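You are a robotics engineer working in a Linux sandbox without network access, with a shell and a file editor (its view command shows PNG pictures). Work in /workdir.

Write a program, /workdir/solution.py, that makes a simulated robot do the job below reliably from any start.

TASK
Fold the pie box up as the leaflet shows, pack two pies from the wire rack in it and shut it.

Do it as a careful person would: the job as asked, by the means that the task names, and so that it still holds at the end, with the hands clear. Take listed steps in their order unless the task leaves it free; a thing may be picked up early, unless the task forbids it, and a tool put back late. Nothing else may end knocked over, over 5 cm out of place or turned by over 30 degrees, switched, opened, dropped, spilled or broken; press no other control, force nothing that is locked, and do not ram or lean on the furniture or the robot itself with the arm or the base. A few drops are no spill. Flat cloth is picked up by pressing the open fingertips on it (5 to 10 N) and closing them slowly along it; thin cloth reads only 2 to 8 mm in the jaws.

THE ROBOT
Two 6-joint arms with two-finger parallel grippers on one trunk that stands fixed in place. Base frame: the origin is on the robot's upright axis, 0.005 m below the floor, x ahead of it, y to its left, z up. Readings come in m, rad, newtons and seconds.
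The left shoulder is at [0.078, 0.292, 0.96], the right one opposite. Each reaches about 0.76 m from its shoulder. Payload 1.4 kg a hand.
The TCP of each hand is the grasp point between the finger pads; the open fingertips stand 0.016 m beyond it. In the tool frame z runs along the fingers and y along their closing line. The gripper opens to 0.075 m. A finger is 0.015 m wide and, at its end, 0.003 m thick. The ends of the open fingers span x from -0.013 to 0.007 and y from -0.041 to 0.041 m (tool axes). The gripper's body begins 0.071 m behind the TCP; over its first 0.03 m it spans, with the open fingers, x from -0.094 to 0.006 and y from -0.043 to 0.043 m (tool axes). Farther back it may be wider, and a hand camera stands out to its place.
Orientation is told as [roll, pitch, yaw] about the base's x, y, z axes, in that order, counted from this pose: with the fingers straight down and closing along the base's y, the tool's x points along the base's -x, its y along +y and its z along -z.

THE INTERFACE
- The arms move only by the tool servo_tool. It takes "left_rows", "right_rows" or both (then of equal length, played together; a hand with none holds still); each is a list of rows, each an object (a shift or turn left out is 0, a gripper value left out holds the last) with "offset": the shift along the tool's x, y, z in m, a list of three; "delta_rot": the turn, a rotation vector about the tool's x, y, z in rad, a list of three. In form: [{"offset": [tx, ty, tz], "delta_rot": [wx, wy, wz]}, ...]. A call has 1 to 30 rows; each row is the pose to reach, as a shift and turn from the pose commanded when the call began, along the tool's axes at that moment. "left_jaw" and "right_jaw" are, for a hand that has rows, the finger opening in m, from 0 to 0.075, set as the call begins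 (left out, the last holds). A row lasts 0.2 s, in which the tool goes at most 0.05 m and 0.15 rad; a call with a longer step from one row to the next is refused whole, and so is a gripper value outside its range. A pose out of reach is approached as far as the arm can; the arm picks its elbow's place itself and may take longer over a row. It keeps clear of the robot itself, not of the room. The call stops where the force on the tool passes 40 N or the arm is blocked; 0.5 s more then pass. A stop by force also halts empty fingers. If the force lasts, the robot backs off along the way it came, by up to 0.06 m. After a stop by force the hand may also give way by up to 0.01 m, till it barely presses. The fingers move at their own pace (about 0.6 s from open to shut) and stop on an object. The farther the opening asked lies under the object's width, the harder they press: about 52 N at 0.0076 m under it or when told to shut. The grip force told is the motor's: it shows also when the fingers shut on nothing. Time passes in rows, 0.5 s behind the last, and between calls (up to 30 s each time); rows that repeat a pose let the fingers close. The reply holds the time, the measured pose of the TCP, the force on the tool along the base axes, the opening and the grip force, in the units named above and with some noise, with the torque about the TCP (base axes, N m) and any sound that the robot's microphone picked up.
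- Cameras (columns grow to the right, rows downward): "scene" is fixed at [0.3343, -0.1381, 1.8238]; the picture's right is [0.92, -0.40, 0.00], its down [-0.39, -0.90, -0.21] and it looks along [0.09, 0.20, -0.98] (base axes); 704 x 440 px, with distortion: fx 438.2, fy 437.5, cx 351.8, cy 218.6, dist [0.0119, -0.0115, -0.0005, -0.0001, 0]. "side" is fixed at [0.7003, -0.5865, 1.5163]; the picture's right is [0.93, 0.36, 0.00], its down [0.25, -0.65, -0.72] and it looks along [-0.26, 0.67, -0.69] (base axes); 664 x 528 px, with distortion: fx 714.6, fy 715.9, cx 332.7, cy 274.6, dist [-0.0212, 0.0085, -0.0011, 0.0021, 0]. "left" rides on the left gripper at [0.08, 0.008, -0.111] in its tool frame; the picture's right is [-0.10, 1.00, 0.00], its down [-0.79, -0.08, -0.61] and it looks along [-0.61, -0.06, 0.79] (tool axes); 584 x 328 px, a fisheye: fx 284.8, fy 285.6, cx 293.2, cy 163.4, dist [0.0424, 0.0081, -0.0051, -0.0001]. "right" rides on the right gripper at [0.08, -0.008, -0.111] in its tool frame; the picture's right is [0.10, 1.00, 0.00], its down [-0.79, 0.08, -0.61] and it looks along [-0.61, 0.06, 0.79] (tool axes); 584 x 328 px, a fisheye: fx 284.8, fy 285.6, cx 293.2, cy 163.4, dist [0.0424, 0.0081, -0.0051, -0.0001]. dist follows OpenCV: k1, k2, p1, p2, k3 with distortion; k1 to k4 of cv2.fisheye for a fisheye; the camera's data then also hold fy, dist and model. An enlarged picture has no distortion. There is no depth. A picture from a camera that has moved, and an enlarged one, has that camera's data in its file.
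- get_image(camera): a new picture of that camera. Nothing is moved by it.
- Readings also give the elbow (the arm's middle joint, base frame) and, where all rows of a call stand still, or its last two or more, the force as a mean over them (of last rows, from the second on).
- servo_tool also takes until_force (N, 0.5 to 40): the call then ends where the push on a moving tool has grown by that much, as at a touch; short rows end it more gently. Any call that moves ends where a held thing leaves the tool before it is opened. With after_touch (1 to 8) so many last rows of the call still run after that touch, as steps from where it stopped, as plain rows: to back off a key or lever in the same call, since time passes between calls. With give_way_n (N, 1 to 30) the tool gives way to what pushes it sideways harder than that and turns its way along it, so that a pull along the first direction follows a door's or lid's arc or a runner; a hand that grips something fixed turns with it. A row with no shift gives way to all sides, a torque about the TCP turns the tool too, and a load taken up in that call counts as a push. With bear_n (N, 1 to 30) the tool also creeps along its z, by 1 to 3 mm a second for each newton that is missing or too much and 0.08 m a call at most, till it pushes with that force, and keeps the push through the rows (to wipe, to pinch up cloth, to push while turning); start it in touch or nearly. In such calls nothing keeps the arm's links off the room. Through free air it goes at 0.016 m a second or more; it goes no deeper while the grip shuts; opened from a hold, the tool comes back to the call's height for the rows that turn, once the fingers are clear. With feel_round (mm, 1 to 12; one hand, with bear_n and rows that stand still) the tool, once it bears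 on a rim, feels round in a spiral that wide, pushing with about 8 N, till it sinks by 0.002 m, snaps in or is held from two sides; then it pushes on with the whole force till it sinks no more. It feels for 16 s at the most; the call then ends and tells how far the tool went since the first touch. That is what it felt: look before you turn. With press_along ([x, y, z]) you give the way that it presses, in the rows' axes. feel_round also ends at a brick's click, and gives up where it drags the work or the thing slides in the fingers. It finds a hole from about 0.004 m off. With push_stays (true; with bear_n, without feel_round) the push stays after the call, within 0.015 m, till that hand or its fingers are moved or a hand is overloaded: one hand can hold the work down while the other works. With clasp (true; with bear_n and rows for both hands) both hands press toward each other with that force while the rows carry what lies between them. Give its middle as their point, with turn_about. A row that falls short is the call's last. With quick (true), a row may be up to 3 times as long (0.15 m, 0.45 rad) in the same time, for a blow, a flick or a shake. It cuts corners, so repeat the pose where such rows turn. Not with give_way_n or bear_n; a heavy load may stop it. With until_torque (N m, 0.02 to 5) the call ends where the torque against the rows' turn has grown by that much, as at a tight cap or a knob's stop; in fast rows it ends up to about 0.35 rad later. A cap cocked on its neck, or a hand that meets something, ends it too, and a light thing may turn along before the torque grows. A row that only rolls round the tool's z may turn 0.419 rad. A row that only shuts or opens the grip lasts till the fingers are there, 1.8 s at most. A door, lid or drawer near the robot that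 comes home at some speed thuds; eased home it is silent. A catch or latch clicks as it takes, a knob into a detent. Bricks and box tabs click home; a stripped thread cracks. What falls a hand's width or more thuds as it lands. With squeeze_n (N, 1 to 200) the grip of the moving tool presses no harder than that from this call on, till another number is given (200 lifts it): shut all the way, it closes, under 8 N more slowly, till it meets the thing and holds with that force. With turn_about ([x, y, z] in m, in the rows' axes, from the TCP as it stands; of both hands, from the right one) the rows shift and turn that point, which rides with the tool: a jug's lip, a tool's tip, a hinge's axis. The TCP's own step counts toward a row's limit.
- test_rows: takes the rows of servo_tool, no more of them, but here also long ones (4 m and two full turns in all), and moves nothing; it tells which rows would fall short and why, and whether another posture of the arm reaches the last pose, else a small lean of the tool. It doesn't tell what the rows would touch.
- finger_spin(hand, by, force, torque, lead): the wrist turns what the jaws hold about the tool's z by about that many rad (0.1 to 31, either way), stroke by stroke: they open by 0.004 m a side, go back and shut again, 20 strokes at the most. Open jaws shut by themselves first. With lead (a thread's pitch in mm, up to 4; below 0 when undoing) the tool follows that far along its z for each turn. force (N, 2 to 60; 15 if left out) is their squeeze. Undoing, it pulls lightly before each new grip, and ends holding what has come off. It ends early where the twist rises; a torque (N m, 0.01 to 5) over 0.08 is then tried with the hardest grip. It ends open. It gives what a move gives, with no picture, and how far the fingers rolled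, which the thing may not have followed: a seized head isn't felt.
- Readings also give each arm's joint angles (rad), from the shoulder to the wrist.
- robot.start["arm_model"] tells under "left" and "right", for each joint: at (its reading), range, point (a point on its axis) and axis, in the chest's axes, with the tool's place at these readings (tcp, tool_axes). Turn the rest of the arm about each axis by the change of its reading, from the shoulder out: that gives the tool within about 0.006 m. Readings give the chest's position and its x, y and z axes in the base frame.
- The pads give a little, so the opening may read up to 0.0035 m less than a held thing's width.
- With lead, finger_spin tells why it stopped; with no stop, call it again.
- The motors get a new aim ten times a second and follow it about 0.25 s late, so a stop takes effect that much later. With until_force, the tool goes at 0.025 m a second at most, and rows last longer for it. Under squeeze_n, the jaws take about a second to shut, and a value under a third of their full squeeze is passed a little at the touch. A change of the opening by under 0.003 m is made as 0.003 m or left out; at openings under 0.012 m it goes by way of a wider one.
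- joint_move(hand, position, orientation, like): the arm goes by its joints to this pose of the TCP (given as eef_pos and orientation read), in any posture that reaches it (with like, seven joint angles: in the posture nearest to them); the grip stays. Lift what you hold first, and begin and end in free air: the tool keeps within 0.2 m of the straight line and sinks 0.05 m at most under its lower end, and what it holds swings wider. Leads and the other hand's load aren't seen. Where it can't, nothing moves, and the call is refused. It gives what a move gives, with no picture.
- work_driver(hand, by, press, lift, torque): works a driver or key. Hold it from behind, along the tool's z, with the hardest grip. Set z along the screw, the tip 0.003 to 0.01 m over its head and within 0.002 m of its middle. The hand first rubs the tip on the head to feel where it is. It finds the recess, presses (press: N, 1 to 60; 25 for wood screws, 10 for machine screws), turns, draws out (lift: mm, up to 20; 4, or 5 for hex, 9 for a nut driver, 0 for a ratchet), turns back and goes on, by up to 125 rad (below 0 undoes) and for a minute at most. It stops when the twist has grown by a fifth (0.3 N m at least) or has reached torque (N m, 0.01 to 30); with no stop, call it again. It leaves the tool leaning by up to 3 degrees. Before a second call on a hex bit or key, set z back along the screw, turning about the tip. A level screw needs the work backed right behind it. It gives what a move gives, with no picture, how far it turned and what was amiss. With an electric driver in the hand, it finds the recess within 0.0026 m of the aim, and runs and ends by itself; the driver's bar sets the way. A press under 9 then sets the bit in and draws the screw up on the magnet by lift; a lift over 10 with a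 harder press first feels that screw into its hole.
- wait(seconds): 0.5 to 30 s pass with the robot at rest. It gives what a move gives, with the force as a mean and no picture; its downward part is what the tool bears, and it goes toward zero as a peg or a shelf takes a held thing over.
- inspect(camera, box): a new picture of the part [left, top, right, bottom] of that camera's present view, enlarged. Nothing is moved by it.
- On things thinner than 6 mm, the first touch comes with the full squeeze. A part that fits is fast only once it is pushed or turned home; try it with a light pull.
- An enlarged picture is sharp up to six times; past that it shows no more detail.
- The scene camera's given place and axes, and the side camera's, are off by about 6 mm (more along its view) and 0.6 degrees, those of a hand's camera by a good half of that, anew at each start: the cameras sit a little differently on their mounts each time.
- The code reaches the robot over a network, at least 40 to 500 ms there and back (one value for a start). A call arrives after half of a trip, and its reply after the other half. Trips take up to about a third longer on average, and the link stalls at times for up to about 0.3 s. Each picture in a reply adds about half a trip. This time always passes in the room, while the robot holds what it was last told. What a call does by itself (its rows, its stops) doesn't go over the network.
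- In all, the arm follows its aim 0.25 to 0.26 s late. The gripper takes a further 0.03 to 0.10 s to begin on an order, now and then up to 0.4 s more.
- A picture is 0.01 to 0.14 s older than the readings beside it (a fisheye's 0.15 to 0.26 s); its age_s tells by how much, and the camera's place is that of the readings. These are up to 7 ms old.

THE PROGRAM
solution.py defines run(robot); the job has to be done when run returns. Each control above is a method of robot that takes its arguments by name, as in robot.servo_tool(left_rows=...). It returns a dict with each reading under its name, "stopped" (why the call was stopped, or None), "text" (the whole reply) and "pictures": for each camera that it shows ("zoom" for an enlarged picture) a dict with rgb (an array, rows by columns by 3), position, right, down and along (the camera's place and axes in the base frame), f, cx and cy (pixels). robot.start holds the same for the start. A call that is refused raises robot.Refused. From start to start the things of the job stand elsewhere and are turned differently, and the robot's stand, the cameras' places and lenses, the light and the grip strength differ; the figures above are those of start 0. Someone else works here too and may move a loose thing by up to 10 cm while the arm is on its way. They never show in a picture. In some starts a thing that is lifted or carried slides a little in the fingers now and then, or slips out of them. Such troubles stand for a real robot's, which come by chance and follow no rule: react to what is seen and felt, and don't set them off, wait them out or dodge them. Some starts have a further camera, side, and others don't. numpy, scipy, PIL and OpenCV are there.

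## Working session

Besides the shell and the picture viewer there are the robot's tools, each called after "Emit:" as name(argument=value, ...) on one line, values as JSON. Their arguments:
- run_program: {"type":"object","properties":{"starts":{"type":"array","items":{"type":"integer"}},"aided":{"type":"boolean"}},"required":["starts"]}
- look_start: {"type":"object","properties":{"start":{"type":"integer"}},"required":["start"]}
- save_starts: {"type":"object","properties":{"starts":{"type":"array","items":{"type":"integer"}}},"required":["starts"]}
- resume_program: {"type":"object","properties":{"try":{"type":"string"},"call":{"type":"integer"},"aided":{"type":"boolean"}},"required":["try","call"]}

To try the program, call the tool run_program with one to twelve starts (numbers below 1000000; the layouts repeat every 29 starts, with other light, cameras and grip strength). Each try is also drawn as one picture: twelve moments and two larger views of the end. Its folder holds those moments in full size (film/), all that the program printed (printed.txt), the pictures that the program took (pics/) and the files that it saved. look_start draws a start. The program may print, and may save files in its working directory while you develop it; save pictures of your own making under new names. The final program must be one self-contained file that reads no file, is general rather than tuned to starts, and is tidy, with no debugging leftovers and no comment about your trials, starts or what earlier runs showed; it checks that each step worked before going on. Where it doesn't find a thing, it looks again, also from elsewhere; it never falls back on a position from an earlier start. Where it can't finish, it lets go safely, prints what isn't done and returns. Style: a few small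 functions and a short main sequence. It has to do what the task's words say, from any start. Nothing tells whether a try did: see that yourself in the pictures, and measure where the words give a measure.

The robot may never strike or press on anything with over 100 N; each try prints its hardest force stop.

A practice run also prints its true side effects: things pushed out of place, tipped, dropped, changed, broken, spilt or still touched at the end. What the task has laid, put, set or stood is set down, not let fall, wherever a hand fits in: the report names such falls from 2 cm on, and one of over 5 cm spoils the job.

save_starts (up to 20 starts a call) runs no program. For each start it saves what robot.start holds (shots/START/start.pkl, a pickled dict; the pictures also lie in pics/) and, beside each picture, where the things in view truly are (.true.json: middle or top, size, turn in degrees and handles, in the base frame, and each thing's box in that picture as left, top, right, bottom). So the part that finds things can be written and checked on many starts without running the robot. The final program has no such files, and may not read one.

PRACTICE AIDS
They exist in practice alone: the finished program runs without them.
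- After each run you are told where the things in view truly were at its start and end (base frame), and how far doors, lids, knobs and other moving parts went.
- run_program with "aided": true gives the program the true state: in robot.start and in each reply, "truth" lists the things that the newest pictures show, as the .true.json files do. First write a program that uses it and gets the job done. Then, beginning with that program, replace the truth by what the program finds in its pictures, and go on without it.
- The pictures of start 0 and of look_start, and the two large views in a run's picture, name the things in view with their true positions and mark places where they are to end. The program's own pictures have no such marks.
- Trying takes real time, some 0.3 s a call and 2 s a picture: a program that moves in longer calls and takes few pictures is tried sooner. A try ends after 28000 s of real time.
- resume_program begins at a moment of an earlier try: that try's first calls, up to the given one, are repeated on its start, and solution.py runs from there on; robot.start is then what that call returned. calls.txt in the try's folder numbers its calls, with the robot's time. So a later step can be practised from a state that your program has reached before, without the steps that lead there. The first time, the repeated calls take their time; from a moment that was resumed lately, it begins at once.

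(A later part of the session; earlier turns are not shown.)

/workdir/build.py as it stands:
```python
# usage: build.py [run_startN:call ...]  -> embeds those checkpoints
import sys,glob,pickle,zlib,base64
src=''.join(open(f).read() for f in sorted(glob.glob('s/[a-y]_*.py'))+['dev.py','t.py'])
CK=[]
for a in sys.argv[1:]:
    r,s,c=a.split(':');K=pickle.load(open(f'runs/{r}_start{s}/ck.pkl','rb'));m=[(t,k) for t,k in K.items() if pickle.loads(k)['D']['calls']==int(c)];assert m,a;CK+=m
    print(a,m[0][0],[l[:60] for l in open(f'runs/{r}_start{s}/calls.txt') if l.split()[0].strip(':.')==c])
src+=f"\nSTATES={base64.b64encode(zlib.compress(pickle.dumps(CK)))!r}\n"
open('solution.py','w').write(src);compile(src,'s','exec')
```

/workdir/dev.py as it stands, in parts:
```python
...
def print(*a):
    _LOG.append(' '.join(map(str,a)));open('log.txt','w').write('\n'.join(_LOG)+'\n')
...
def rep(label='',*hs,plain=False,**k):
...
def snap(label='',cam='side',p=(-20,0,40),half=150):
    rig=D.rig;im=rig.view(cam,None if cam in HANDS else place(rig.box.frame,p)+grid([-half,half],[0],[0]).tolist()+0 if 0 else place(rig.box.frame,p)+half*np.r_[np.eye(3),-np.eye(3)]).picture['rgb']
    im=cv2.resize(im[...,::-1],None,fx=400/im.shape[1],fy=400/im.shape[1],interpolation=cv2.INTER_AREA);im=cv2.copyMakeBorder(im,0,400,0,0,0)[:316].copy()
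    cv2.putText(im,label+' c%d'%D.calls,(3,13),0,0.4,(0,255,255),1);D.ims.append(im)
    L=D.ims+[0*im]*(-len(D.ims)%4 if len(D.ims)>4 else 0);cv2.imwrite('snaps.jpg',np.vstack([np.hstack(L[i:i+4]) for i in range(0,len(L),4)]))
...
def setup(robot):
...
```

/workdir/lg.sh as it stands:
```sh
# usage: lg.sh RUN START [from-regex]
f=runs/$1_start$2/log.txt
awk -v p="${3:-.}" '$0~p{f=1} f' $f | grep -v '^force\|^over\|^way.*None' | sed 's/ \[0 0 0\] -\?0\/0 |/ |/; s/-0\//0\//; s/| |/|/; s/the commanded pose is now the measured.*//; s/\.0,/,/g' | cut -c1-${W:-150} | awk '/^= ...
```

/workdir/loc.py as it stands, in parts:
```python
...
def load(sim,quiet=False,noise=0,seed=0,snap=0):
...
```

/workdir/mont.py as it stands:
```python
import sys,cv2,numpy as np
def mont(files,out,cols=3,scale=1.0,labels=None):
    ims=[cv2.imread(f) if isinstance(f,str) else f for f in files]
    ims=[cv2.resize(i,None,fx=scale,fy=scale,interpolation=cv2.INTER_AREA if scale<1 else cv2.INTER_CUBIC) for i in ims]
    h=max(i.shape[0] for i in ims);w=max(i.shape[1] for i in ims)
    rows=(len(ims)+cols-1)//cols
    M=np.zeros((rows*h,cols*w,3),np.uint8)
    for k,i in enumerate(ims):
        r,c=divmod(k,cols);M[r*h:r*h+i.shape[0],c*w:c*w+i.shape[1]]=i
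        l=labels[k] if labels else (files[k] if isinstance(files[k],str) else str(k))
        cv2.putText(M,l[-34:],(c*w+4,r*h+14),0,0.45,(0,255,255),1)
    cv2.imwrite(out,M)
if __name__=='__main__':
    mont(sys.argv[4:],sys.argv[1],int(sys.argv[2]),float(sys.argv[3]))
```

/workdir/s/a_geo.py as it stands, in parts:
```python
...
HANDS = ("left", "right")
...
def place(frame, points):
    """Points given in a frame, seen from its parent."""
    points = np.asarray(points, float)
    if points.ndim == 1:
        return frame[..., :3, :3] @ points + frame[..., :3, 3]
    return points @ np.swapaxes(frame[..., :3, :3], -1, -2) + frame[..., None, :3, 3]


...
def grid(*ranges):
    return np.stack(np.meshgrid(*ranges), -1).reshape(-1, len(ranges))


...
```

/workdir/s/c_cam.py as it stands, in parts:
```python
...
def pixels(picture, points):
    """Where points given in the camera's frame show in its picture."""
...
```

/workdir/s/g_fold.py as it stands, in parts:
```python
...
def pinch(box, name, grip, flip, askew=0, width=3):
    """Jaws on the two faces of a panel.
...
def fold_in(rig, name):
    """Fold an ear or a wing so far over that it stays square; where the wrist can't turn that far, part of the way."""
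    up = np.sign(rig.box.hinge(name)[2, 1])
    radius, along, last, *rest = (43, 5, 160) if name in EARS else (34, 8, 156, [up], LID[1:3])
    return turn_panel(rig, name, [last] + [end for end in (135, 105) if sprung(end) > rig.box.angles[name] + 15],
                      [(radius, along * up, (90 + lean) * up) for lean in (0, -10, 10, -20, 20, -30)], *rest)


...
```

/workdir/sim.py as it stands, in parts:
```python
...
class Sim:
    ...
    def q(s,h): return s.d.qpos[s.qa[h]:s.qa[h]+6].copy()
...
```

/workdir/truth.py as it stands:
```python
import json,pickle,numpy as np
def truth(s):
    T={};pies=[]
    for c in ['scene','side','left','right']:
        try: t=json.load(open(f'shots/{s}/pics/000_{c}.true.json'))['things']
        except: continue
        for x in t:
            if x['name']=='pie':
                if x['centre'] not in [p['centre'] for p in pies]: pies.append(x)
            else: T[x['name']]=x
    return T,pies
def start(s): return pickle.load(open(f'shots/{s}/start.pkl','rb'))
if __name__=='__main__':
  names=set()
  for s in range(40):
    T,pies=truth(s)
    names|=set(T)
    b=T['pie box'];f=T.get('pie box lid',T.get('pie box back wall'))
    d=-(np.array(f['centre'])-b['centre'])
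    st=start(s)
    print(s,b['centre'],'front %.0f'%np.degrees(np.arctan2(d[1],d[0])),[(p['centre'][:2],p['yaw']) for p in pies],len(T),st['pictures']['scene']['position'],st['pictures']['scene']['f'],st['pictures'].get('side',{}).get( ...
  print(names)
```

Emit:
run_program(starts=[1,3,5,12], aided=true)

```text
start 1: the program ran to its end; ended at 1975 s after 938 calls; force stops 0; side effects: none; picture: runs/060_start1/film.png
truly, at the start (base frame, m): pie box middle [0.352, 0.151, 0.725], turned 23.0 degrees; pie middle [0.383, -0.16, 0.751], turned -173.0 degrees; pie box inside top [0.351, 0.152, 0.726], turned 23.0 degrees; pie middle [0.471, -0.155, 0.751], turned -180.0 degrees; wire rack middle [0.427, -0.157, 0.73], turned 93.0 degrees; pie box inner wall middle [0.41, 0.01, 0.725], turned to -0.0 degrees (shut 90.0, open 0.0); pie box wall top middle [0.399, 0.036, 0.725], turned to -0.0 degrees (shut 90.0, open 0.0); pie box left front ear middle [0.289, 0.022, 0.725], turned to -0.0 degrees (shut 90.0, open 0.0); pie box back wall middle [0.315, 0.238, 0.725], turned to -0.0 degrees (shut 90.0, open 0.0); pie box left back ear middle [0.217, 0.197, 0.725], turned to 0.0 degrees (shut 90.0, open 0.0); pie box left side middle [0.253, 0.109, 0.725], turned to 0.0 degrees (shut 90.0, open 0.0); pie box front wall middle [0.388, 0.063, 0.725], turned to -0.0 degrees (shut 90.0, open 0.0); pie box lid middle [0.281, 0.321, 0.725], turned to 0.0 degrees (shut 90.0, open 0.0); pie box left lid wing middle [0.191, 0.287, 0.725], turned to 0.0 degrees (shut 90.0, open 0.0); pie box right back ear middle [0.415, 0.279, 0.725], turned to 0.0 degrees (shut 90.0, open 0.0); pie box right side middle [0.451, 0.192, 0.725], turned to -0.0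 degrees (shut 90.0, open 0.0)
truly, at the end (base frame, m): pie box middle [0.436, -0.013, 0.725], turned 5.0 degrees; pie middle [0.469, -0.006, 0.74], turned 5.0 degrees; pie box inside top [0.436, -0.011, 0.726], turned 5.0 degrees; pie middle [0.404, -0.014, 0.74], turned -175.0 degrees; napkin middle [0.351, -0.435, 0.745], its own corners [[0.298, -0.457, 0.726], [0.361, -0.526, 0.729], [0.409, -0.491, 0.727], [0.353, -0.308, 0.726]], 28% lying open; wire rack middle [0.427, -0.157, 0.73], turned 93.0 degrees; teal t-shirt middle [0.45, 0.777, 0.747], its own corners (two of the hem, then the upper outer ends) [[0.36, 0.763, 0.725], [0.426, 0.7, 0.739], [0.499, 0.686, 0.734], [0.421, 0.88, 0.725]], the middle of its top edge [0.554, 0.737, 0.738], 24% lying open; wooden saucer middle [0.451, -0.754, 0.733], turned -94.0 degrees
truly, parts that move: pie box inner wall turns from 90 (shut) to 0 (open) degrees: -0 at the start, -0.1 to 106.5 on the way, 86.4 at the end; pie box wall top turns from 90 (shut) to 0 (open) degrees: -0 at the start, -0.1 to 97.5 on the way, 92.8 at the end; pie box left front ear turns from 90 (shut) to 0 (open) degrees: -0 at the start, -30.4 to 159.7 on the way, 89.6 at the end; pie box back wall turns from 90 (shut) to 0 (open) degrees: -0 at the start, -5.9 to 90.6 on the way, 87.3 at the end; pie box left back ear turns from 90 (shut) to 0 (open) degrees: 0 at the start, -30.3 to 160 on the way, 89.4 at the end; pie box left side turns from 90 (shut) to 0 (open) degrees: 0 at the start, 0 to 147.4 on the way, 89.6 at the end; pie box front wall turns from 90 (shut) to 0 (open) degrees: -0 at the start, -4.3 to 90.7 on the way, 89.5 at the end; pie box lid turns from 90 (shut) to 0 (open) degrees: 0 at the start, -3.6 to 90.2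 on the way, 90.2 at the end

start 3: the program ran to its end; ended at 374 s after 204 calls; force stops 0; side effects: none; picture: runs/060_start3/film.png
truly, at the start (base frame, m): pie box middle [0.512, 0.124, 0.738], turned 9.0 degrees; pie middle [0.514, -0.124, 0.764], turned -16.0 degrees; pie box inside top [0.511, 0.126, 0.74], turned 9.0 degrees; pie middle [0.431, -0.094, 0.764], turned -23.0 degrees; wire rack middle [0.473, -0.109, 0.744], turned -110.0 degrees; pie box left front ear middle [0.421, 0.014, 0.738], turned to -0.0 degrees (shut 90.0, open 0.0); pie box lid flap middle [0.47, 0.39, 0.738], turned to 0.0 degrees (shut 90.0, open 0.0); pie box inner wall middle [0.535, -0.026, 0.738], turned to -0.0 degrees (shut 90.0, open 0.0); pie box wall top middle [0.531, 0.002, 0.738], turned to -0.0 degrees (shut 90.0, open 0.0); pie box left lid wing middle [0.388, 0.294, 0.738], turned to 0.0 degrees (shut 90.0, open 0.0); pie box front wall middle [0.526, 0.031, 0.738], turned to -0.0 degrees (shut 90.0, open 0.0); pie box left side middle [0.406, 0.108, 0.738], turned to 0.0 degrees (shut 90.0, open 0.0); pie box lid middle [0.483, 0.306, 0.738], turned to -0.0 degrees (shut 90.0, open 0.0); napkin middle [0.565, -0.378, 0.758], its own corners [[0.513, -0.403, 0.739], [0.582, -0.467, 0.743], [0.627, -0.429, 0.741], [0.557, -0.25, 0.739]], 28% lying open; pie box right lid wing middle [0.578, 0.324, 0.738], turned to 0.0 degrees (shut 90.0, open 0.0); pie box left back ear middle [0.391, 0.201, 0.738], turned to 0.0 degrees (shut 90.0, open 0.0)
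truly, at the end (base frame, m): pie box middle [0.509, 0.123, 0.738], turned 9.0 degrees; pie middle [0.514, -0.124, 0.764], turned -16.0 degrees; pie box inside top [0.509, 0.125, 0.74], turned 9.0 degrees; pie middle [0.431, -0.094, 0.764], turned -23.0 degrees; pie box left lid wing middle [0.386, 0.294, 0.738], turned to 0.0 degrees (shut 90.0, open 0.0); pie box lid flap middle [0.468, 0.39, 0.738], turned to 0.0 degrees (shut 90.0, open 0.0); napkin middle [0.565, -0.378, 0.758], its own corners [[0.513, -0.403, 0.739], [0.582, -0.467, 0.743], [0.627, -0.429, 0.741], [0.557, -0.25, 0.739]], 28% lying open; pie box lid middle [0.481, 0.306, 0.738], turned to -0.0 degrees (shut 90.0, open 0.0); pie box left back ear middle [0.389, 0.201, 0.742], turned to 0.0 degrees (shut 90.0, open 0.0)
truly, parts that move: pie box left front ear turns from 90 (shut) to 0 (open) degrees: -0 at the start, -0 to -0 on the way, 0 at the end; pie box lid flap turns from 90 (shut) to 0 (open) degrees: 0 at the start, 0 to 0 on the way, 0 at the end; pie box inner wall turns from 90 (shut) to 0 (open) degrees: -0 at the start, -0 to -0 on the way, -0 at the end; pie box wall top turns from 90 (shut) to 0 (open) degrees: -0 at the start, -0 to -0 on the way, -0 at the end; pie box left lid wing turns from 90 (shut) to 0 (open) degrees: 0 at the start, 0 to 0 on the way, 0 at the end; pie box front wall turns from 90 (shut) to 0 (open) degrees: -0 at the start, -0 to -0 on the way, 0 at the end; pie box left side turns from 90 (shut) to 0 (open) degrees: 0 at the start, 0 to 9.2 on the way, 9.2 at the end; pie box lid turns from 90 (shut) to 0 (open) degrees: -0 at the start, -0 to -0 on the way, -0 at the end

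start 5: the program ran to its end; ended at 1058 s after 635 calls; force stops 0; side effects: none; picture: runs/060_start5/film.png
truly, at the start (base frame, m): pie box middle [0.43, 0.155, 0.727], turned 32.0 degrees; pie middle [0.702, -0.115, 0.755], turned 11.0 degrees; pie box inside top [0.43, 0.156, 0.729], turned 32.0 degrees; pie middle [0.614, -0.125, 0.754], turned 4.0 degrees; pie box back wall middle [0.38, 0.235, 0.727], turned to -0.0 degrees (shut 90.0, open 0.0); pie box left back ear middle [0.29, 0.178, 0.727], turned to 0.0 degrees (shut 90.0, open 0.0); pie box lid middle [0.333, 0.311, 0.727], turned to 0.0 degrees (shut 90.0, open 0.0); pie box left lid wing middle [0.25, 0.263, 0.727], turned to 0.0 degrees (shut 90.0, open 0.0); pie box left side middle [0.339, 0.098, 0.727], turned to 0.0 degrees (shut 90.0, open 0.0); pie box right back ear middle [0.471, 0.291, 0.727], turned to 0.0 degrees (shut 90.0, open 0.0); pie box right lid wing middle [0.413, 0.365, 0.727], turned to 0.0 degrees (shut 90.0, open 0.0); pie box lid flap middle [0.288, 0.383, 0.727], turned to 0.0 degrees (shut 90.0, open 0.0); pie box right side middle [0.521, 0.211, 0.727], turned to -0.0 degrees (shut 90.0, open 0.0); pie box front wall middle [0.481, 0.074, 0.727], turned to -0.0 degrees (shut 90.0, open 0.0); pie box left front ear middle [0.39, 0.017, 0.727], turned to -0.0 degrees (shut 90.0, open 0.0); pie box wall top middle [0.496, 0.05, 0.727], turned to -0.0 degrees (shut 90.0, open 0.0)
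truly, at the end (base frame, m): pie box middle [0.412, 0.237, 0.727], turned 34.0 degrees; pie middle [0.702, -0.115, 0.755], turned 11.0 degrees; pie box inside top [0.411, 0.239, 0.729], turned 34.0 degrees; pie middle [0.614, -0.125, 0.754], turned 4.0 degrees; pie box lid flap middle [0.26, 0.459, 0.728], turned to 0.8 degrees (shut 90.0, open 0.0); pie box lid middle [0.308, 0.389, 0.727], turned to 0.1 degrees (shut 90.0, open 0.0); pie box left lid wing middle [0.227, 0.337, 0.727], turned to 0.1 degrees (shut 90.0, open 0.0); pie box right lid wing middle [0.386, 0.446, 0.728], turned to 1.2 degrees (shut 90.0, open 0.0); teal t-shirt middle [0.057, 0.653, 0.749], its own corners (two of the hem, then the upper outer ends) [[0.006, 0.577, 0.727], [0.098, 0.583, 0.741], [0.158, 0.627, 0.737], [-0.038, 0.702, 0.727]], the middle of its top edge [0.157, 0.703, 0.74], 24% lying open; pie box back wall middle [0.359, 0.315, 0.727], turned to -0.1 degrees (shut 90.0, open 0.0); pie box left back ear middle [0.302, 0.24, 0.765], turned to 92.1 degrees (shut 90.0, open 0.0); pie box right back ear middle [0.446, 0.34, 0.765], turned to 89.7 degrees (shut 90.0, open 0.0); pie box left side middle [0.327, 0.179, 0.741], turned to 31.2 degrees (shut 90.0, open 0.0); pie box right side middle [0.497, 0.295, 0.742], turned to 35.5 degrees (shut 90.0, open 0.0); pie box left front ear middle [0.374, 0.136, 0.765], turned to 96.6 degrees (shut 90.0, open 0.0); pie box right front ear middle [0.518, 0.234, 0.766], turned to 97.3 degrees (shut 90.0, open 0.0)
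truly, parts that move: pie box back wall turns from 90 (shut) to 0 (open) degrees: -0 at the start, -1.9 to 7.7 on the way, -0.1 at the end; pie box left back ear turns from 90 (shut) to 0 (open) degrees: 0 at the start, -27.9 to 160.4 on the way, 92.1 at the end; pie box lid turns from 90 (shut) to 0 (open) degrees: 0 at the start, -0.8 to 1.4 on the way, 0.1 at the end; pie box left lid wing turns from 90 (shut) to 0 (open) degrees: 0 at the start, 0 to 0.1 on the way, 0.1 at the end; pie box left side turns from 90 (shut) to 0 (open) degrees: 0 at the start, 0 to 146.4 on the way, 31.2 at the end; pie box right back ear turns from 90 (shut) to 0 (open) degrees: 0 at the start, -41 to 156 on the way, 89.7 at the end; pie box right lid wing turns from 90 (shut) to 0 (open) degrees: 0 at the start, 0 to 1.2 on the way, 1.2 at the end; pie box lid flap turns from 90 (shut) to 0 (open) degrees: 0 at the start, 0 to 0.9 on the way, 0.8 at the end

start 12: the program ran to its end; ended at 1084 s after 633 calls; force stops 0; side effects: none; picture: runs/060_start12/film.png
truly, at the start (base frame, m): pie box middle [0.376, 0.159, 0.727], turned 4.0 degrees; pie middle [0.391, -0.166, 0.755], turned -136.0 degrees; pie box inside top [0.376, 0.16, 0.729], turned 4.0 degrees; pie middle [0.458, -0.11, 0.754], turned -143.0 degrees; wire rack middle [0.425, -0.138, 0.734], turned 130.0 degrees; pie box left side middle [0.269, 0.152, 0.727], turned to 0.0 degrees (shut 90.0, open 0.0); pie box inner wall middle [0.386, 0.007, 0.727], turned to -0.0 degrees (shut 90.0, open 0.0); pie box left back ear middle [0.263, 0.246, 0.727], turned to 0.0 degrees (shut 90.0, open 0.0); pie box wall top middle [0.384, 0.035, 0.727], turned to -0.0 degrees (shut 90.0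, open 0.0); pie box left front ear middle [0.275, 0.057, 0.727], turned to -0.0 degrees (shut 90.0, open 0.0); pie box back wall middle [0.37, 0.253, 0.727], turned to -0.0 degrees (shut 90.0, open 0.0); pie box front wall middle [0.382, 0.064, 0.727], turned to -0.0 degrees (shut 90.0, open 0.0); pie box left lid wing middle [0.268, 0.339, 0.727], turned to 0.0 degrees (shut 90.0, open 0.0); pie box right side middle [0.483, 0.165, 0.727], turned to -0.0 degrees (shut 90.0, open 0.0); pie box lid middle [0.364, 0.342, 0.727], turned to -0.0 degrees (shut 90.0, open 0.0); pie box right back ear middle [0.477, 0.259, 0.727], turned to 0.0 degrees (shut 90.0, open 0.0)
truly, at the end (base frame, m): pie box middle [0.402, 0.157, 0.727], turned 4.0 degrees; pie middle [0.391, -0.166, 0.755], turned -136.0 degrees; pie box inside top [0.402, 0.159, 0.729], turned 4.0 degrees; pie middle [0.458, -0.11, 0.754], turned -143.0 degrees; pie box lid flap middle [0.381, 0.426, 0.727], turned to 0.0 degrees (shut 90.0, open 0.0); pie box left lid wing middle [0.292, 0.337, 0.727], turned to 0.2 degrees (shut 90.0, open 0.0); napkin middle [0.502, -0.395, 0.747], its own corners [[0.451, -0.422, 0.728], [0.522, -0.484, 0.732], [0.566, -0.444, 0.73], [0.491, -0.267, 0.728]], 28% lying open; pie box lid middle [0.388, 0.341, 0.727], turned to 0.0 degrees (shut 90.0, open 0.0); pie box left back ear middle [0.344, 0.217, 0.753], turned to 93.6 degrees (shut 90.0, open 0.0); pie box right lid wing middle [0.483, 0.352, 0.727], turned to 0.1 degrees (shut 90.0, open 0.0); pie box back wall middle [0.395, 0.252, 0.727], turned to -0.0 degrees (shut 90.0, open 0.0); wire rack middle [0.425, -0.138, 0.734], turned 130.0 degrees; pie box right back ear middle [0.45, 0.227, 0.753], turned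 to 89.1 degrees (shut 90.0, open 0.0); pie box left side middle [0.321, 0.151, 0.753], turned to 89.8 degrees (shut 90.0, open 0.0)
truly, parts that move: pie box left side turns from 90 (shut) to 0 (open) degrees: 0 at the start, 0 to 149.7 on the way, 89.8 at the end; pie box inner wall turns from 90 (shut) to 0 (open) degrees: -0 at the start, -0 to 110.6 on the way, 107.3 at the end; pie box left back ear turns from 90 (shut) to 0 (open) degrees: 0 at the start, -40.4 to 161.8 on the way, 93.6 at the end; pie box wall top turns from 90 (shut) to 0 (open) degrees: -0 at the start, -0.2 to 97.4 on the way, 70.2 at the end; pie box left front ear turns from 90 (shut) to 0 (open) degrees: -0 at the start, -40.5 to 160.2 on the way, 89.6 at the end; pie box back wall turns from 90 (shut) to 0 (open) degrees: -0 at the start, -3.9 to 0.6 on the way, -0 at the end; pie box front wall turns from 90 (shut) to 0 (open) degrees: -0 at the start, -2.1 to 90.6 on the way, 89.7 at the end; pie box left lid wing turns from 90 (shut) to 0 (open) degrees: 0 at the start, 0 to 0.2 on the way, 0.2 at the end
```

```bash
cd /workdir; cat x.out; sh lg.sh 060 1 '== back wall'; sh lg.sh 060 3 | cut -c1-400
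```

```text
5 leaflet [636.63 269.46] 46.68272664532716
-97   -     -    3/0   3/0  |   -    2/0   2/0   3/0  |  2/0  16/0   5/0  99/0  | 99/0  99/0  99/0  99/0  |
-85   -     -    3/0   3/0  |   -    2/0   2/0   2/0  |  2/0   2/0   2/0   2/0  |  2/0   2/0   2/0   2/0  |
-73   -     -   99/0  99/0  |   -    3/0   2/0   3/0  |  2/0   2/0   2/0   2/0  |  2/0   2/0   2/0   2/0  |
-61   -     -   99/0  99/0  |   -    6/0  99/0  99/0  |  3/0   3/0   3/0   2/0  |  2/0   2/0   2/0   2/99 |
-49   -     -   99/0  99/0  |   -   99/0  99/0  99/0  | 99/0  99/0   6/0  99/99 |  4/0   4/99  4/99  3/99 |
24 leaflet [467.76 438.57] 51.171825046786395
-97   -     -   99/0  99/0  |   -     -   99/0  99/0  |   -   99/0  99/0  99/0  | 99/0  99/0  99/0  99/0  |
-85   -     -   99/0  99/0  |   -     -   99/0  99/0  |   -    2/0  99/0  99/0  |   -   27/0  99/0  99/0  |
-73   -     -   99/0  99/0  |   -     -   99/0  99/0  |   -    2/0  67/0  22/0  |   -    2/0   2/0  99/0  |
-61   -     -   99/0  99/0  |   -     -   99/0  99/0  |   -    4/0  99/0  99/0  |  2/0   2/0   3/0  64/99 |
-49   -     -   99/0  99/0  |   -     -   99/0  99/0  |   -   99/0  82/0  99/99 |  4/1   4/99 11/99 99/99 |

== back wall plan 1.97 [l, 1.97, right side, 0, -15, 1]; down c636 [1 3 5] 0/4 |BW20 LID-2 |e[2 3 6] w2 P[-1 0 -2]; look t1360 c646 [-1 2 0] 0/0 |BW26; 
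== back wall plan 1.99 [l, 1.99, right side, 0, -15, 1]; down c663 [-2 1 0] 0/0 |BW36 |e[-2 2 3] w2 P[0 0 0]; look t1415 c673 [-1 1 0] 0/0 |; 
== left wing way 1.2 [435 -10 -85]; look t1475 c688 [-5 0 0] 0/0 |; plan 1.25 [l, 1.12, 156, 34, -8, -70, -1, 45, r, 0.08, 30, 0, 45, 0, 15]; ready c695 |e[0 1 1] w70 P[1 1 -2]; shut c697 |BW34 LID2 LW46 |e[-2 -2 -1] w2 P[2 2 -3]; turned c701 |e[-1 1 0] w2 P[2 -1 0]; look t1528 c713 [0 -1 0] 1/0 |LID-0 LW91 FL-6; 
== right wing plan 1.52 [l, 1.42, 105, 34, 8, 90, 1, 0, r, 0.08, 30, 0, 45, 0, 15]; ready c719 |e[-2 3 1] w34 P[0 -1 0]; shut c721 |e[-1 -2 -1] w2 P[0 1 0]; turned c725 |e[-2 0 -1] w2 P[0 -1 1]; look t1576 c737 |BW38 LID-2 RW57; 
== right wing plan 1.06 [l, 0.95, 135, 34, 8, 80, 1, 0, r, 0.08, 30, 0, 45, 0, 15]; ready c743 |e[-2 1 -1] w34 P[0 0 0]; shut c745 |e[-2 0 -1] w2 P[0 0 0]; turned c749 |e[-1 1 0] w2 P[0 -1 1]; look t1624 c761 [0 -1 0] 0/0 |RW77; 
== right wing plan 2.97 [l, 2.8, 156, 34, 8, 60, 1, 0, r, 0.12, 0, 0, -45, 18, 0]; ready c767 |e[-3 1 3] w34 P[0 0 -1]; shut c769 |e[-2 1 2] w2 P[0 0 0]; turned c773 [-2 0 0] 0/0 |e[-4 -1 -2] w2 P[5 7 -5]; look t1674 c785 |BW36 LID0 RW90; 
== flap plan 1.12 [l, 0.23, 104, 20, 0, 40, 1, 0, r, 0.38, 30, 0, 0, 18, 0]; ready c792 [2 0 0] 0/0 |WT93 IW86 |e[-2 -2 -1] w34 P[1 1 -1]; shut c794 [2 0 0] 0/0 |FL1 |e[-1 -2 -1] w2 P[0 0 0]; turned c798 [1 0 0] 0/0 |e[0 0 0] w2 P[-1 1 0]; look t1729 c811 [2 0 0] 0/0 |FL56; 
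== pies plan 0.63 [r, 0.63, -90, 10, 1]; pie 4.1 c817 |e[0 -1 1] w42 P[0 0 0]; set c821 |e[2 1 2] w42 P[0 0 -1]; look t1776 c831 |; rack 0.52; 
== pies plan 0.44 [r, 0.44, 90, 0, -1]; pie 4.1 c840 |e[0 1 1] w43 P[0 0 0]; set c843 |e[-1 1 3] w43 P[0 0 -1]; look t1824 c853 |; rack 0.53; 
== lid plan 1.93 [l, 1.7, 0, 1, r, 0.06, 0, 0, 55]; TROUBLE the card is jammed c865 |e[-6 7 10] w74 P[17 2 -11] |e[1 -1 -3] w0 P[-5 0 -16]; look t1870 c876 [0 -4 0] 0/0 |BW41 LID0; 
== lid plan 0.89 [l, 0.66, 0, 1, r, 0.06, 0, 0, 55]; released c898 [10 -3 0] 0/0 |LID55 FL47 |e[4 -2 0] w70 P[3 0 -1]; tucked c923 [7 -2 0] 0/0 |e[1 2 1] w67 P[1 0 -2]; pressed c926 [7 -2 0] 0/0 |e[1 2 1] w67 P[0 0 -2]; up c927 [7 -2 0] 0/0 |e[-2 0 -2] w67 P[0 0 0]; look t1968 c935 [7 -2 0] 0/0 |; END [('-4 34 15', 0), ('-2 -32 15', 0)] LS90 RS91 LF90 LB89 RB90 FW90 WT93 IW86 BW87 LID90 LW90 FL89 RW90 RF90; 
calibrated 0.68 0.96; rack 0.80; look t298 c150 |; 
== left side plan 0.13 [l, 0.13, 0, -1]; lifted c157 [0 -1 0] 0/0 |LS9 |e[0 2 -2] w60 P[1 -3 -19]; look t332 c167 [0 -3 0] 0/0 |; 
== left side TROUBLE out of reach c167 |e[0 1 -1] w0 P[0 0 0] |e[0 0 -2] w0 P[1 0 1]; look t343 c178 |; 
== left side TROUBLE out of reach c178 |e[0 1 1] w0 P[1 0 0] |e[1 3 -1] w0 P[0 0 0]; look t355 c189 |; 
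== left side TROUBLE out of reach c189 |e[0 0 1] w0 P[0 0 0] |e[0 1 -1] w0 P[1 0 0]; look t366 c200 |; 
== left side TROUBLE out of reach c200 |e[0 0 0] w0 P[0 0 0] |e[1 0 2] w0 P[-1 0 -1]; EXC RuntimeError('enough') [('run', 1472), ('main', 1478), ('job', 1374), ('attempt', 1360), ('rep', 1439)]; END [('245 -32 26', 0), ('203 -110 26', 0)] LS9 LF0 LB0 FW0 WT-0 IW-0 LID-0 FL0 LW0 RW0 RS-0 RF0 RB0 BW0; 
```

```bash
cd /workdir && sh lg.sh 060 5 '== left front ear' | cut -c1-700;  sh lg.sh 060 12 '== front wall'; for s in 5 12; do echo START $s; awk '/== inner wall/{f++} f==1' runs/060_start$s/log.txt | grep '^force\|^pinch\|^TROU' | head -24 | tail -19 | sed 's/force right //; s/ \[0 0 0\] -\?0\/0//' | cut -c1-90 | tr '\n' ';'; done
```

```text
== left front ear plan 0.33 [r, 0.2, 160, 43, -5, -100, -1, 0, l, 0.11, -200, 35, 0, 0, 0]; ready c372 |e[-4 -1 3] w34 P[0 0 -1]; shut c374 [0 -3 0] -1/0 |LF0 |e[-3 3 2] w2 P[0 0 0]; turned c378 [0 -3 1] -1/0 |e[1 -2 1] w2 P[0 1 -2]; look t669 c390 [0 -3 0] -1/0 |LF93; 
== right front ear plan 1.79 [l, 1.04, 160, 43, 5, 100, -1, 45, r, 0.32, 160, -35, -45, 35, 15]; ready c397 [0 1 0] 0/0 |RS87 |e[-1 3 6] w70 P[1 0 -1]; shut c399 [0 1 0] 0/0 |RF26 |e[-1 2 -1] w2 P[0 0 0]; turned c407 [-9 27 0] -13/0 |e[9 10 -3] w3 P[-13 -8 1]; look t721 c420 [-24 -16 0] 1/0 |RS80 RF68; 
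== right front ear plan 0.80 [l, 0.13, 160, 43, 5, 90, -1, 0, r, 0.29, 160, -35, -45, 35, 0]; ready c427 |e[0 2 3] w34 P[0 0 -1]; shut c429 |e[-1 0 2] w2 P[0 0 0]; turned c433 |e[-1 0 2] w2 P[0 0 -2]; look t768 c446 [0 0 1] 0/0 |RF92; 
== left back ear plan 1.02 [l, 0.63, 160, 43, 5, 90, 1, 45, r, 0.29, 160, -35, -45, 35, 0]; ready c453 [0 0 1] 0/0 |e[0 -1 1] w70 P[0 0 -1]; shut c455 [-1 -2 1] 0/0 |LB35 |e[-1 0 0] w2 P[1 0 -1]; turned c459 [-1 -1 1] 0/0 |e[0 0 -1] w2 P[0 0 2]; look t816 c471 [-1 -2 0] 0/0 |LB93; 
== right back ear plan 0.39 [l, 0.21, 160, 43, -5, -90, 1, 0, r, 0.14, 160, -35, -45, 18, 0]; ready c477 |e[0 0 0] w34 P[0 0 0]; shut c479 [0 1 1] 0/1 |RS78 RB0 FW-2 |e[-3 -11 1] w2 P[0 2 0]; turned c483 [0 0 1] 0/1 |e[-1 -2 1] w2 P[2 1 -2]; look t860 c495 [0 -1 0] 0/0 |RB90; 
== front wall plan 0.04 [r, 0.04, left side, 20, 0, 1]; down c509 [5 20 9] -2/8 |LS84 FW11 BW8 |e[-2 14 30] w2 P[1 1 -8]; look t900 c520 [7 13 0] -3/0 |LS80 BW-0; 
== front wall plan 0.03 [r, 0.03, left side, 20, 0, 1]; down c534 [4 3 0] 0/0 |FW28 |e[0 2 4] w2 P[0 0 -1]; look t939 c544 [4 3 0] 0/0 |; 
== inner wall plan 1.64 [r, 0.23, 20, -1, l, 0.56, -45, 0, -90, 18, 30]; TROUBLE the card is jammed c581 [-1 0 0] 0/0 |LS25 RS25 LF147 FW134 RF147 |e[-6 -6 -5] w0 P[0 -1 -20] |e[-7 2 8] w64 P[-3 2 -21]; look t995 c592 [-43 -10 0] 0/0 |LS6 RS34 LF84 FW83 WT10 RF98; 
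== tabs plan 0.00 [l, 0, 0, 1]; tab c598 [19 -13 0] -1/0 |LS31 RS36 LF154 FW81 WT127 RF157 IW14 |e[-25 -19 -42] w0 P[0 -1 -1]; tab c603 [50 54 0] 15/0 |LS34 LF168 FW126 WT86 RF168 IW8 |e[-22 -28 -51] w0 P[0 -1 -2]; look t1023 c612 [56 66 0] 16/0 |LF100 FW72 WT66 RF103; 
== tabs plan 0.08 [l, 0.08, 15, 1]; tab c618 [-34 0 1] -10/0 |LS31 FW0 WT155 RF99 IW24 |e[-18 -19 -50] w0 P[-2 -2 -7]; tab c623 [-81 5 0] -8/0 |LF97 FW24 WT82 IW9 |e[-21 -34 -55] w0 P[-2 -1 -8]; look t1052 c632 [-81 5 0] -7/0 |; EXC Trouble('tabs') [('run', 1472), ('main', 1478), ('job', 1381), ('attempt', 1367)]; END [('454 40 28', 1), ('413 -38 27', 1)] LS31 RS36 LF97 LB92 RB90 FW25 WT82 BW-0 LID0 FL1 LW0 RW1 RF97 IW9; 

== front wall plan 0.01 [l, 0.01, left side, 20, -30, -1]; down c529 [2 -1 1] 0/0 |FW27 |e[2 -1 -1] w2 P[0 0 1]; look t959 c539 [1 -1 0] 0/0 |; 
== inner wall plan 1.51 [r, 0.27, 20, -1, l, 1, -45, 0, 45, -35, 15]; pinch c580 [1 1 0] 0/0 |FW90 WT69 IW111 |e[-2 2 4] w9 P[0 0 -1]; look t1021 c590 [1 1 0] 0/0 |; 
== tabs plan 0.00 [l, 0, 0, 1]; tab c596 |IW108 |e[1 -1 1] w0 P[0 0 -25]; tab c601 |e[0 -3 -1] w0 P[0 0 -24]; look t1049 c610 |; 
== tabs plan 0.00 [l, 0, 0, 1]; tab c616 |e[-1 -1 0] w0 P[0 0 -24]; tab c621 |e[2 -1 0] w0 P[0 0 -24]; look t1078 c630 |; EXC Trouble('tabs') [('run', 1472), ('main', 1478), ('job', 1381), ('attempt', 1367)]; END [('321 -35 28', 1), ('271 36 27', 1)] LS90 RS89 LF90 LB94 RB89 FW90 WT70 IW107 BW-0 LID0 LW0 FL0 RW0 RF90; 
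START 5
force c550 | |e[0 -1 0] w0 P[0 0 0];force c551 | |e[0 1 1] w0 P[0 0 0];force c552 |FW36 |e[0 -1 -6] w15 P[1 -1 1];force c554 |FW48 WT4 IW3 |e[3 -2 -2] w30 P[0 0 2];force c555 |FW64 |e[4 1 1] w44 P[-1 0 1];force c556 |FW80 |e[0 2 3] w44 P[-1 0 1];force c557 |FW88 |e[1 1 4] w44 P[-1 0 0];force c559 |LF99 FW92 WT8 RF101 IW7 |e[2 4 3] w44 P[-2 0 -2];force c561 |LF110 WT10 RF115 |e[7 2 1] w44 P[-4 0 -2];force c564 |LS72 RS76 LF134 FW100 WT13 RF147 IW10 |e[-3 2 7] w44 P[-4 1 -6];force c567 [-1 0 0] 0/0 |LS69 RS70 LF145 FW104 WT21 RF149 |e[-4 4 5] w50 P[-1 2 -9];force c569 [-1 0 0] 0/0 |WT10 RF146 IW1 |e[4 4 3] w54 P[-2 1 -10];force c571 [-1 0 0] 0/0 |LS66 RS66 LF150 FW108 RF151 |e[2 4 4] w54 P[-2 1 -12];force c572 [-1 0 0] 0/0 |LS63 RS63 FW110 WT13 |e[5 4 3] w59 P[-2 0 -13];force c574 |LS58 RS58 LF155 FW114 RF156 |e[5 3 2] w59 P[-4 0 -13];force c576 |LS49 RS49 LF161 FW121 WT16 RF162 |e[6 3 0] w70 P[-5 0 -14];force c577 [-1 0 0] 0/0 |LS45 RS45 FW124 |e[4 3 5] w73 P[-5 0 -15];force c580 [-1 0 0] 0/0 |LS30 RS30 LF149 FW132 WT22 RF149 |e[-3 2 5] w70 P[-4 2 -20];TROUBLE the card is jammed c581 [-1 0 0] 0/0 |LS25 RS25 LF147 FW134 RF147 |e[-6 -6 -5] w0 ;START 12
force c549 [0 1 0] 0/0 |FW64 WT5 |e[4 -1 -2] w44 P[-1 0 1];force c550 [0 1 0] 0/0 |FW79 |e[2 1 2] w44 P[-2 1 0];force c552 [0 1 0] 0/0 |FW90 |e[-1 3 3] w44 P[-1 0 -1];force c554 [0 1 0] 0/0 |WT11 IW8 |e[6 -1 -3] w44 P[-3 0 -1];force c555 [0 1 0] 0/0 |WT24 IW12 |e[1 3 5] w44 P[-4 1 -3];force c558 [0 1 0] 0/0 |WT44 |e[-6 3 6] w44 P[-2 1 -4];force c561 [0 1 0] 0/0 |WT57 IW10 |e[-4 4 6] w50 P[2 0 -6];force c563 [0 1 0] 0/0 |FW84 WT87 |e[2 4 1] w54 P[1 0 -6];force c564 [0 1 0] 0/0 |LF90 WT93 |e[3 3 1] w54 P[1 -1 -6];force c566 [0 1 0] 0/0 | |e[6 2 0] w60 P[0 -1 -7];force c568 [0 1 0] 0/0 |IW12 |e[4 1 -2] w59 P[-2 -1 -7];force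 c571 [1 1 0] 0/0 |FW90 WT97 IW10 |e[-3 -7 -6] w71 P[2 0 0];force c573 [1 1 0] 0/0 |FW87 |e[4 -3 2] w74 P[1 2 -4];force c574 [1 1 0] 0/0 |IW17 |e[0 2 3] w70 P[1 2 -4];force c575 [1 1 0] 0/0 |IW27 |e[-1 4 2] w65 P[2 1 -4];force c576 [1 1 0] 0/0 |RS90 IW36 |e[-3 4 0] w59 P[2 1 -3];force c577 [1 1 0] 0/0 |IW44 |e[-3 4 1] w51 P[2 0 -3];force c578 [1 1 0] 0/0 |IW50 |e[-2 4 3] w45 P[2 0 -3];pinch c580 [1 1 0] 0/0 |FW90 WT69 IW111 |e[-2 2 4] w9 P[0 0 -1];
```

```bash
cd /workdir
cat > x.py <<'E'
from S import *
ims=[]
for r,s,c in (('060',12,589),('059',12,528)):
    Sh=pickle.load(open(f'runs/{r}_start{s}/shots.pkl','rb'));k=[x for x in Sh if x['call']==c][0];T,a=k['true']
    for p,cam in k['views'][:3]:
        im=cv2.imdecode(p['rgb'],1)[...,::-1];q=pixels(p,place(inv(cam)@T,grid([40,80],[-95,95],[0,55])));lo=np.maximum(q.min(0).astype(int),0);hi=q.max(0).astype(int)
        im=im[lo[1]:hi[1],lo[0]:hi[0]];print(im.shape);f=380/max(im.shape[:2]);im=cv2.resize(im,None,fx=f,fy=f,interpolation=cv2.INTER_CUBIC);ims.append(cv2.copyMakeBorder(im,0,400,0,400,0)[:380,:380])
cv2.imwrite('v/a.jpg',np.vstack([np.hstack(ims[:3]),np.hstack(ims[3:])]))
E
python3 x.py; grep -n "slot\|tab" sim.py | head
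```

```text
(134, 176, 3)
(90, 225, 3)
(97, 46, 3)
(119, 180, 3)
(106, 224, 3)
(97, 52, 3)
46:        w=f'<geom name="table" type="plane" pos="0 0 {z}" size="2 2 .1" friction=".45" contype="8" conaffinity="0"/><geom name="torso" type="box" pos=".04 0 .855" size=".11 .25 .035" contype="8" conaffinity="0"/>'+panel('base')+arm('left')+arm('right')
```

View /workdir/v/a.jpg

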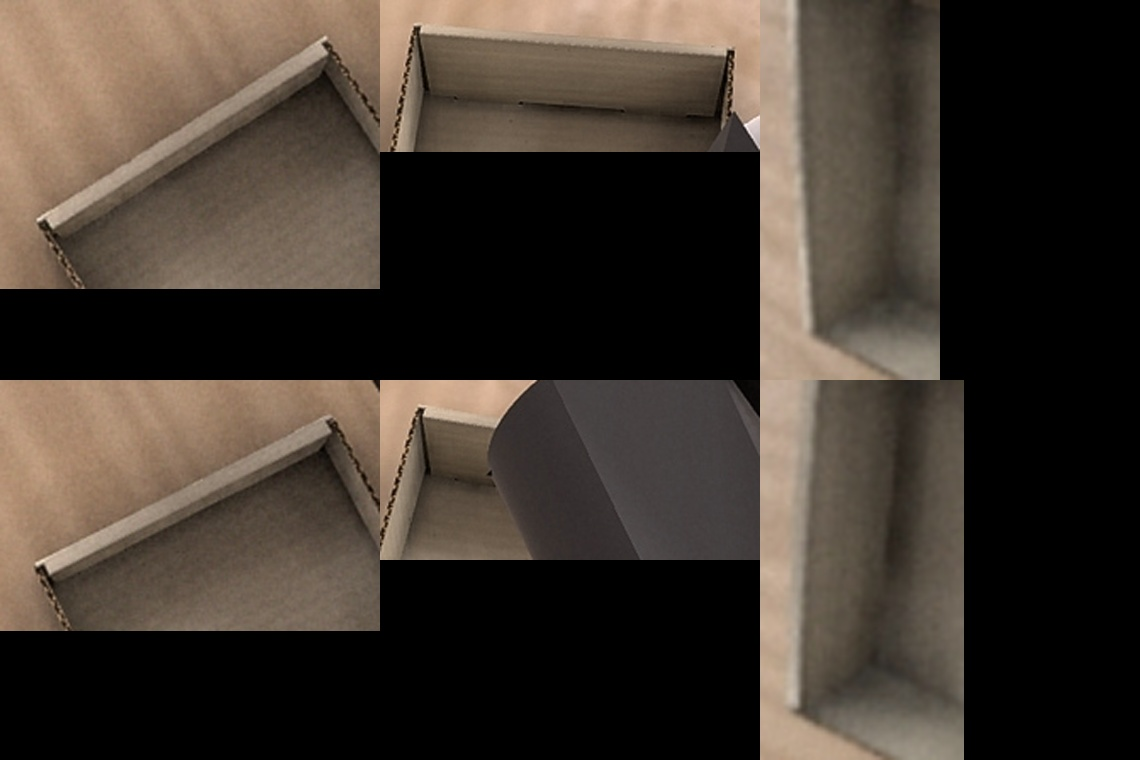

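```bash
cd /workdir && fl(){ awk -v p="== $3" '$0~p{f++} f==1' runs/$1_start$2/log.txt | awk '/^look/{exit} 1' | grep '^force' | sed 's/force [a-z]* c[0-9]* //; s/ w2//' | tr '\n' ';'; echo; echo; }; fl 060 5 "front wall"; fl 059 5 "front wall"; fl 060 1 "back wall"; fl 059 12 "back wall"; grep -h grasp runs/060_start5/calls.txt | head -2; head -c 600 runs/060_start5/calls.txt
```

```text
force c501 [3 0 10] -0/8 |FW8 |e[-1 -1 2] P[-1 0 -2];force c502 [7 0 22] -0/18 |FW17 |e[-1 -1 3] P[-1 1 -3];force c503 [15 1 32] -1/27 |FW27 |e[-1 0 1] P[-2 1 -3];force c504 [23 0 0] -1/0 |FW9 |e[-3 -1 -5] P[-1 0 -1];force c505 [27 1 11] -2/9 | |e[-3 1 -1] P[0 0 0];force c506 [34 2 21] -2/18 |FW18 |e[-1 1 2] P[-1 0 -1];force c507 [35 3 21] -2/18 | |e[-1 2 3] P[-1 1 -2];

force c472 [4 3 12] 0/9 |FW7 |e[2 3 1] P[-2 -1 2];force c473 [10 4 26] 0/18 |FW14 WT3 |e[2 3 3] P[-1 0 0];force c474 [18 3 35] 0/27 |FW24 |e[1 2 2] P[-1 0 -1];force c475 [28 3 43] 0/37 |FW34 |e[0 1 0] P[-1 0 -1];force c476 [40 3 53] 0/46 |FW43 |e[1 1 2] P[-1 0 -2];force c477 [53 3 59] 0/55 |FW52 |e[-1 1 1] P[-2 0 -1];force c478 [53 3 58] 0/55 | |e[-1 1 0] P[-2 0 -1];

force c624 [-7 -1 10] -0/8 |BW7 |e[-2 0 1] P[0 0 -1];force c625 [-12 -1 22] -0/17 |BW15 LID2 |e[-2 0 3] P[1 0 -3];force c626 [-19 -1 31] 0/27 |BW26 |e[-3 0 2] P[3 0 -5];force c627 [-27 0 41] 1/36 |BW36 |e[-2 0 2] P[5 1 -8];force c628 [-34 0 49] 1/44 |BW44 |e[0 0 1] P[7 1 -9];force c630 [-40 1 55] -1/52 |BW52 |e[7 1 3] P[4 1 -7];force c631 [-51 2 61] -1/61 |BW61 |e[6 2 3] P[2 1 -5];force c632 [-65 1 66] -1/71 |BW71 |e[5 1 4] P[0 0 -4];force c633 [-80 0 68] -1/81 |BW81 |e[2 1 4] P[0 0 -5];force c634 [-80 0 69] -1/81 | |e[2 1 3] P[0 -1 -7];

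force c555 [-4 1 10] -0/8 |BW8 |e[0 1 1] P[0 0 -1];force c556 [-9 1 22] -0/18 |BW17 |e[0 1 1] P[1 0 -2];force c557 [-16 1 32] 0/27 |BW27 |e[0 1 1] P[1 0 -2];force c558 [-25 1 41] -0/37 |BW37 |e[-1 1 1] P[2 0 -3];force c559 [-36 1 50] -0/47 |BW46 |e[0 1 2] P[3 0 -3];force c560 [-46 2 58] -0/56 |BW56 |e[1 0 2] P[3 0 -3];force c561 [-56 1 63] -1/66 |BW66 |e[3 1 3] P[3 0 -3];force c562 [-68 1 67] -1/75 |BW75 |e[5 0 2] P[1 -1 -2];force c563 [-82 1 69] -1/84 |BW84 |e[3 1 1] P[1 -1 -2];force c564 [-82 1 69] -1/84 | |e[3 1 1] P[0 -1 -3];

1 1.0 s servo_tool
2 4.3 s servo_tool
3 4.3 s get_image
4 4.5 s get_image
5 23.8 s servo_tool
6 28.8 s servo_tool
7 29.9 s wait
8 30.0 s get_image
9 31.1 s servo_tool
10 35.5 s servo_tool
11 36.5 s wait
12 36.6 s get_image
13 37.8 s servo_tool
14 44.3 s servo_tool
15 45.1 s servo_tool
16 46.2 s wait
17 46.3 s get_image
18 47.6 s servo_tool
19 50.4 s servo_tool
20 51.4 s wait
21 51.5 s get_image
22 52.7 s servo_tool
23 59.3 s servo_tool
24 63.5 s servo_tool
25 64.6 s wait
26 64.7 s get_image
27 65.8 s servo_tool
28 72.3 s servo_tool
29 73.9 s servo_tool
30 75.0 s wait
31 75.1 s get_image
32 76.
```

```bash
cd /workdir && cp t.py t_job.py && cat > t.py <<'E'
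look=true_look
def main(robot):
    rig=setup(robot);mv=rig.move
    def move(hand,*aims,**k):
        if k.get('swing')==0.13:
            for i,a in enumerate(aims):
                mv(hand,a,**k);rep('t',*HANDS)
                if i in (4,6,8): snap('t',p=(70,50,90),half=190);snap('t','scene',p=(70,50,90),half=190)
            raise RuntimeError
        mv(hand,*aims,**k)
    rig.move=move
    for _ in fold_in(rig,'right front ear'): rep('go',plain=True)
E
python3 build.py 060:5:390
```

```text
060:5:390 669.8 ['390 669.8 s wait\n']
```

Emit:
resume_program(try="060_start5", call=390, aided=true)

```text
start 5: the program ran to its end; ended at 707 s after 27 calls; force stops 0; side effects: pie box front is still touched; pie box right front ear is still touched; pie box left side is still touched; picture: runs/061_start5/film.png
truly, at the start (base frame, m): pie box middle [0.43, 0.155, 0.727], turned 32.0 degrees; pie middle [0.702, -0.115, 0.755], turned 11.0 degrees; pie box inside top [0.43, 0.156, 0.729], turned 32.0 degrees; pie middle [0.614, -0.125, 0.754], turned 4.0 degrees; pie box back wall middle [0.38, 0.235, 0.727], turned to -0.0 degrees (shut 90.0, open 0.0); pie box left back ear middle [0.29, 0.178, 0.727], turned to 0.0 degrees (shut 90.0, open 0.0); pie box lid middle [0.333, 0.311, 0.727], turned to 0.0 degrees (shut 90.0, open 0.0); pie box left lid wing middle [0.25, 0.263, 0.727], turned to 0.0 degrees (shut 90.0, open 0.0); pie box left side middle [0.339, 0.098, 0.727], turned to 0.0 degrees (shut 90.0, open 0.0); pie box right back ear middle [0.471, 0.291, 0.727], turned to 0.0 degrees (shut 90.0, open 0.0); pie box right lid wing middle [0.413, 0.365, 0.727], turned to 0.0 degrees (shut 90.0, open 0.0); pie box lid flap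 middle [0.288, 0.383, 0.727], turned to 0.0 degrees (shut 90.0, open 0.0); pie box right side middle [0.521, 0.211, 0.727], turned to -0.0 degrees (shut 90.0, open 0.0); pie box front wall middle [0.481, 0.074, 0.727], turned to -0.0 degrees (shut 90.0, open 0.0); pie box left front ear middle [0.39, 0.017, 0.727], turned to -0.0 degrees (shut 90.0, open 0.0); pie box wall top middle [0.496, 0.05, 0.727], turned to -0.0 degrees (shut 90.0, open 0.0)
truly, at the end (base frame, m): pie box middle [0.154, 0.538, 0.878], turned 43.0 degrees; pie middle [0.702, -0.115, 0.755], turned 11.0 degrees; pie box inside top [0.152, 0.539, 0.879], turned 43.0 degrees; pie middle [0.614, -0.125, 0.754], turned 4.0 degrees; pie box right front ear middle [0.227, 0.509, 0.95], turned to 76.8 degrees (shut 90.0, open 0.0); pie box right side middle [0.2, 0.582, 0.951], turned to 58.5 degrees (shut 90.0, open 0.0); pie box front wall middle [0.217, 0.468, 0.879], turned to -0.9 degrees (shut 90.0, open 0.0); pie box wall top middle [0.236, 0.446, 0.879], turned to 0.2 degrees (shut 90.0, open 0.0); pie box inner wall middle [0.255, 0.425, 0.88], turned to 0.4 degrees (shut 90.0, open 0.0); pie box left front ear middle [0.152, 0.45, 0.869], turned to 92.3 degrees (shut 90.0, open 0.0); pie box left side middle [0.093, 0.483, 0.849], turned to 86.7 degrees (shut 90.0, open 0.0); pie box right back ear middle [0.143, 0.656, 0.95], turned to -14.8 degrees (shut 90.0, open 0.0); pie box back wall middle [0.091, 0.609, 0.875], turned to -0.7 degrees (shut 90.0, open 0.0); pie box left back ear middle [0.028, 0.551, 0.843], turned to -11.1 degrees (shut 90.0, open 0.0); pie box right lid wing middle [0.087, 0.731, 0.929], turned to -0.9 degrees (shut 90.0, open 0.0); pie box lid middle [0.032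, 0.676, 0.873], turned to -0.1 degrees (shut 90.0, open 0.0)
truly, parts that move: pie box back wall turns from 90 (shut) to 0 (open) degrees: -0 at the start, -1.9 to 1.7 on the way, -0.7 at the end; pie box left back ear turns from 90 (shut) to 0 (open) degrees: 0 at the start, -27.9 to 0 on the way, -11.1 at the end; pie box lid turns from 90 (shut) to 0 (open) degrees: 0 at the start, -0.1 to 1.4 on the way, -0.1 at the end; pie box left lid wing turns from 90 (shut) to 0 (open) degrees: 0 at the start, 0 to 0.1 on the way, 0.1 at the end; pie box left side turns from 90 (shut) to 0 (open) degrees: 0 at the start, 0 to 146.4 on the way, 86.7 at the end; pie box right back ear turns from 90 (shut) to 0 (open) degrees: 0 at the start, -41 to 0.2 on the way, -14.8 at the end; pie box right lid wing turns from 90 (shut) to 0 (open) degrees: 0 at the start, -1.1 to 0.1 on the way, -0.9 at the end; pie box lid flap turns from 90 (shut) to 0 (open) degrees: 0 at the start, 0 to 0 on the way, 0 at the end
```

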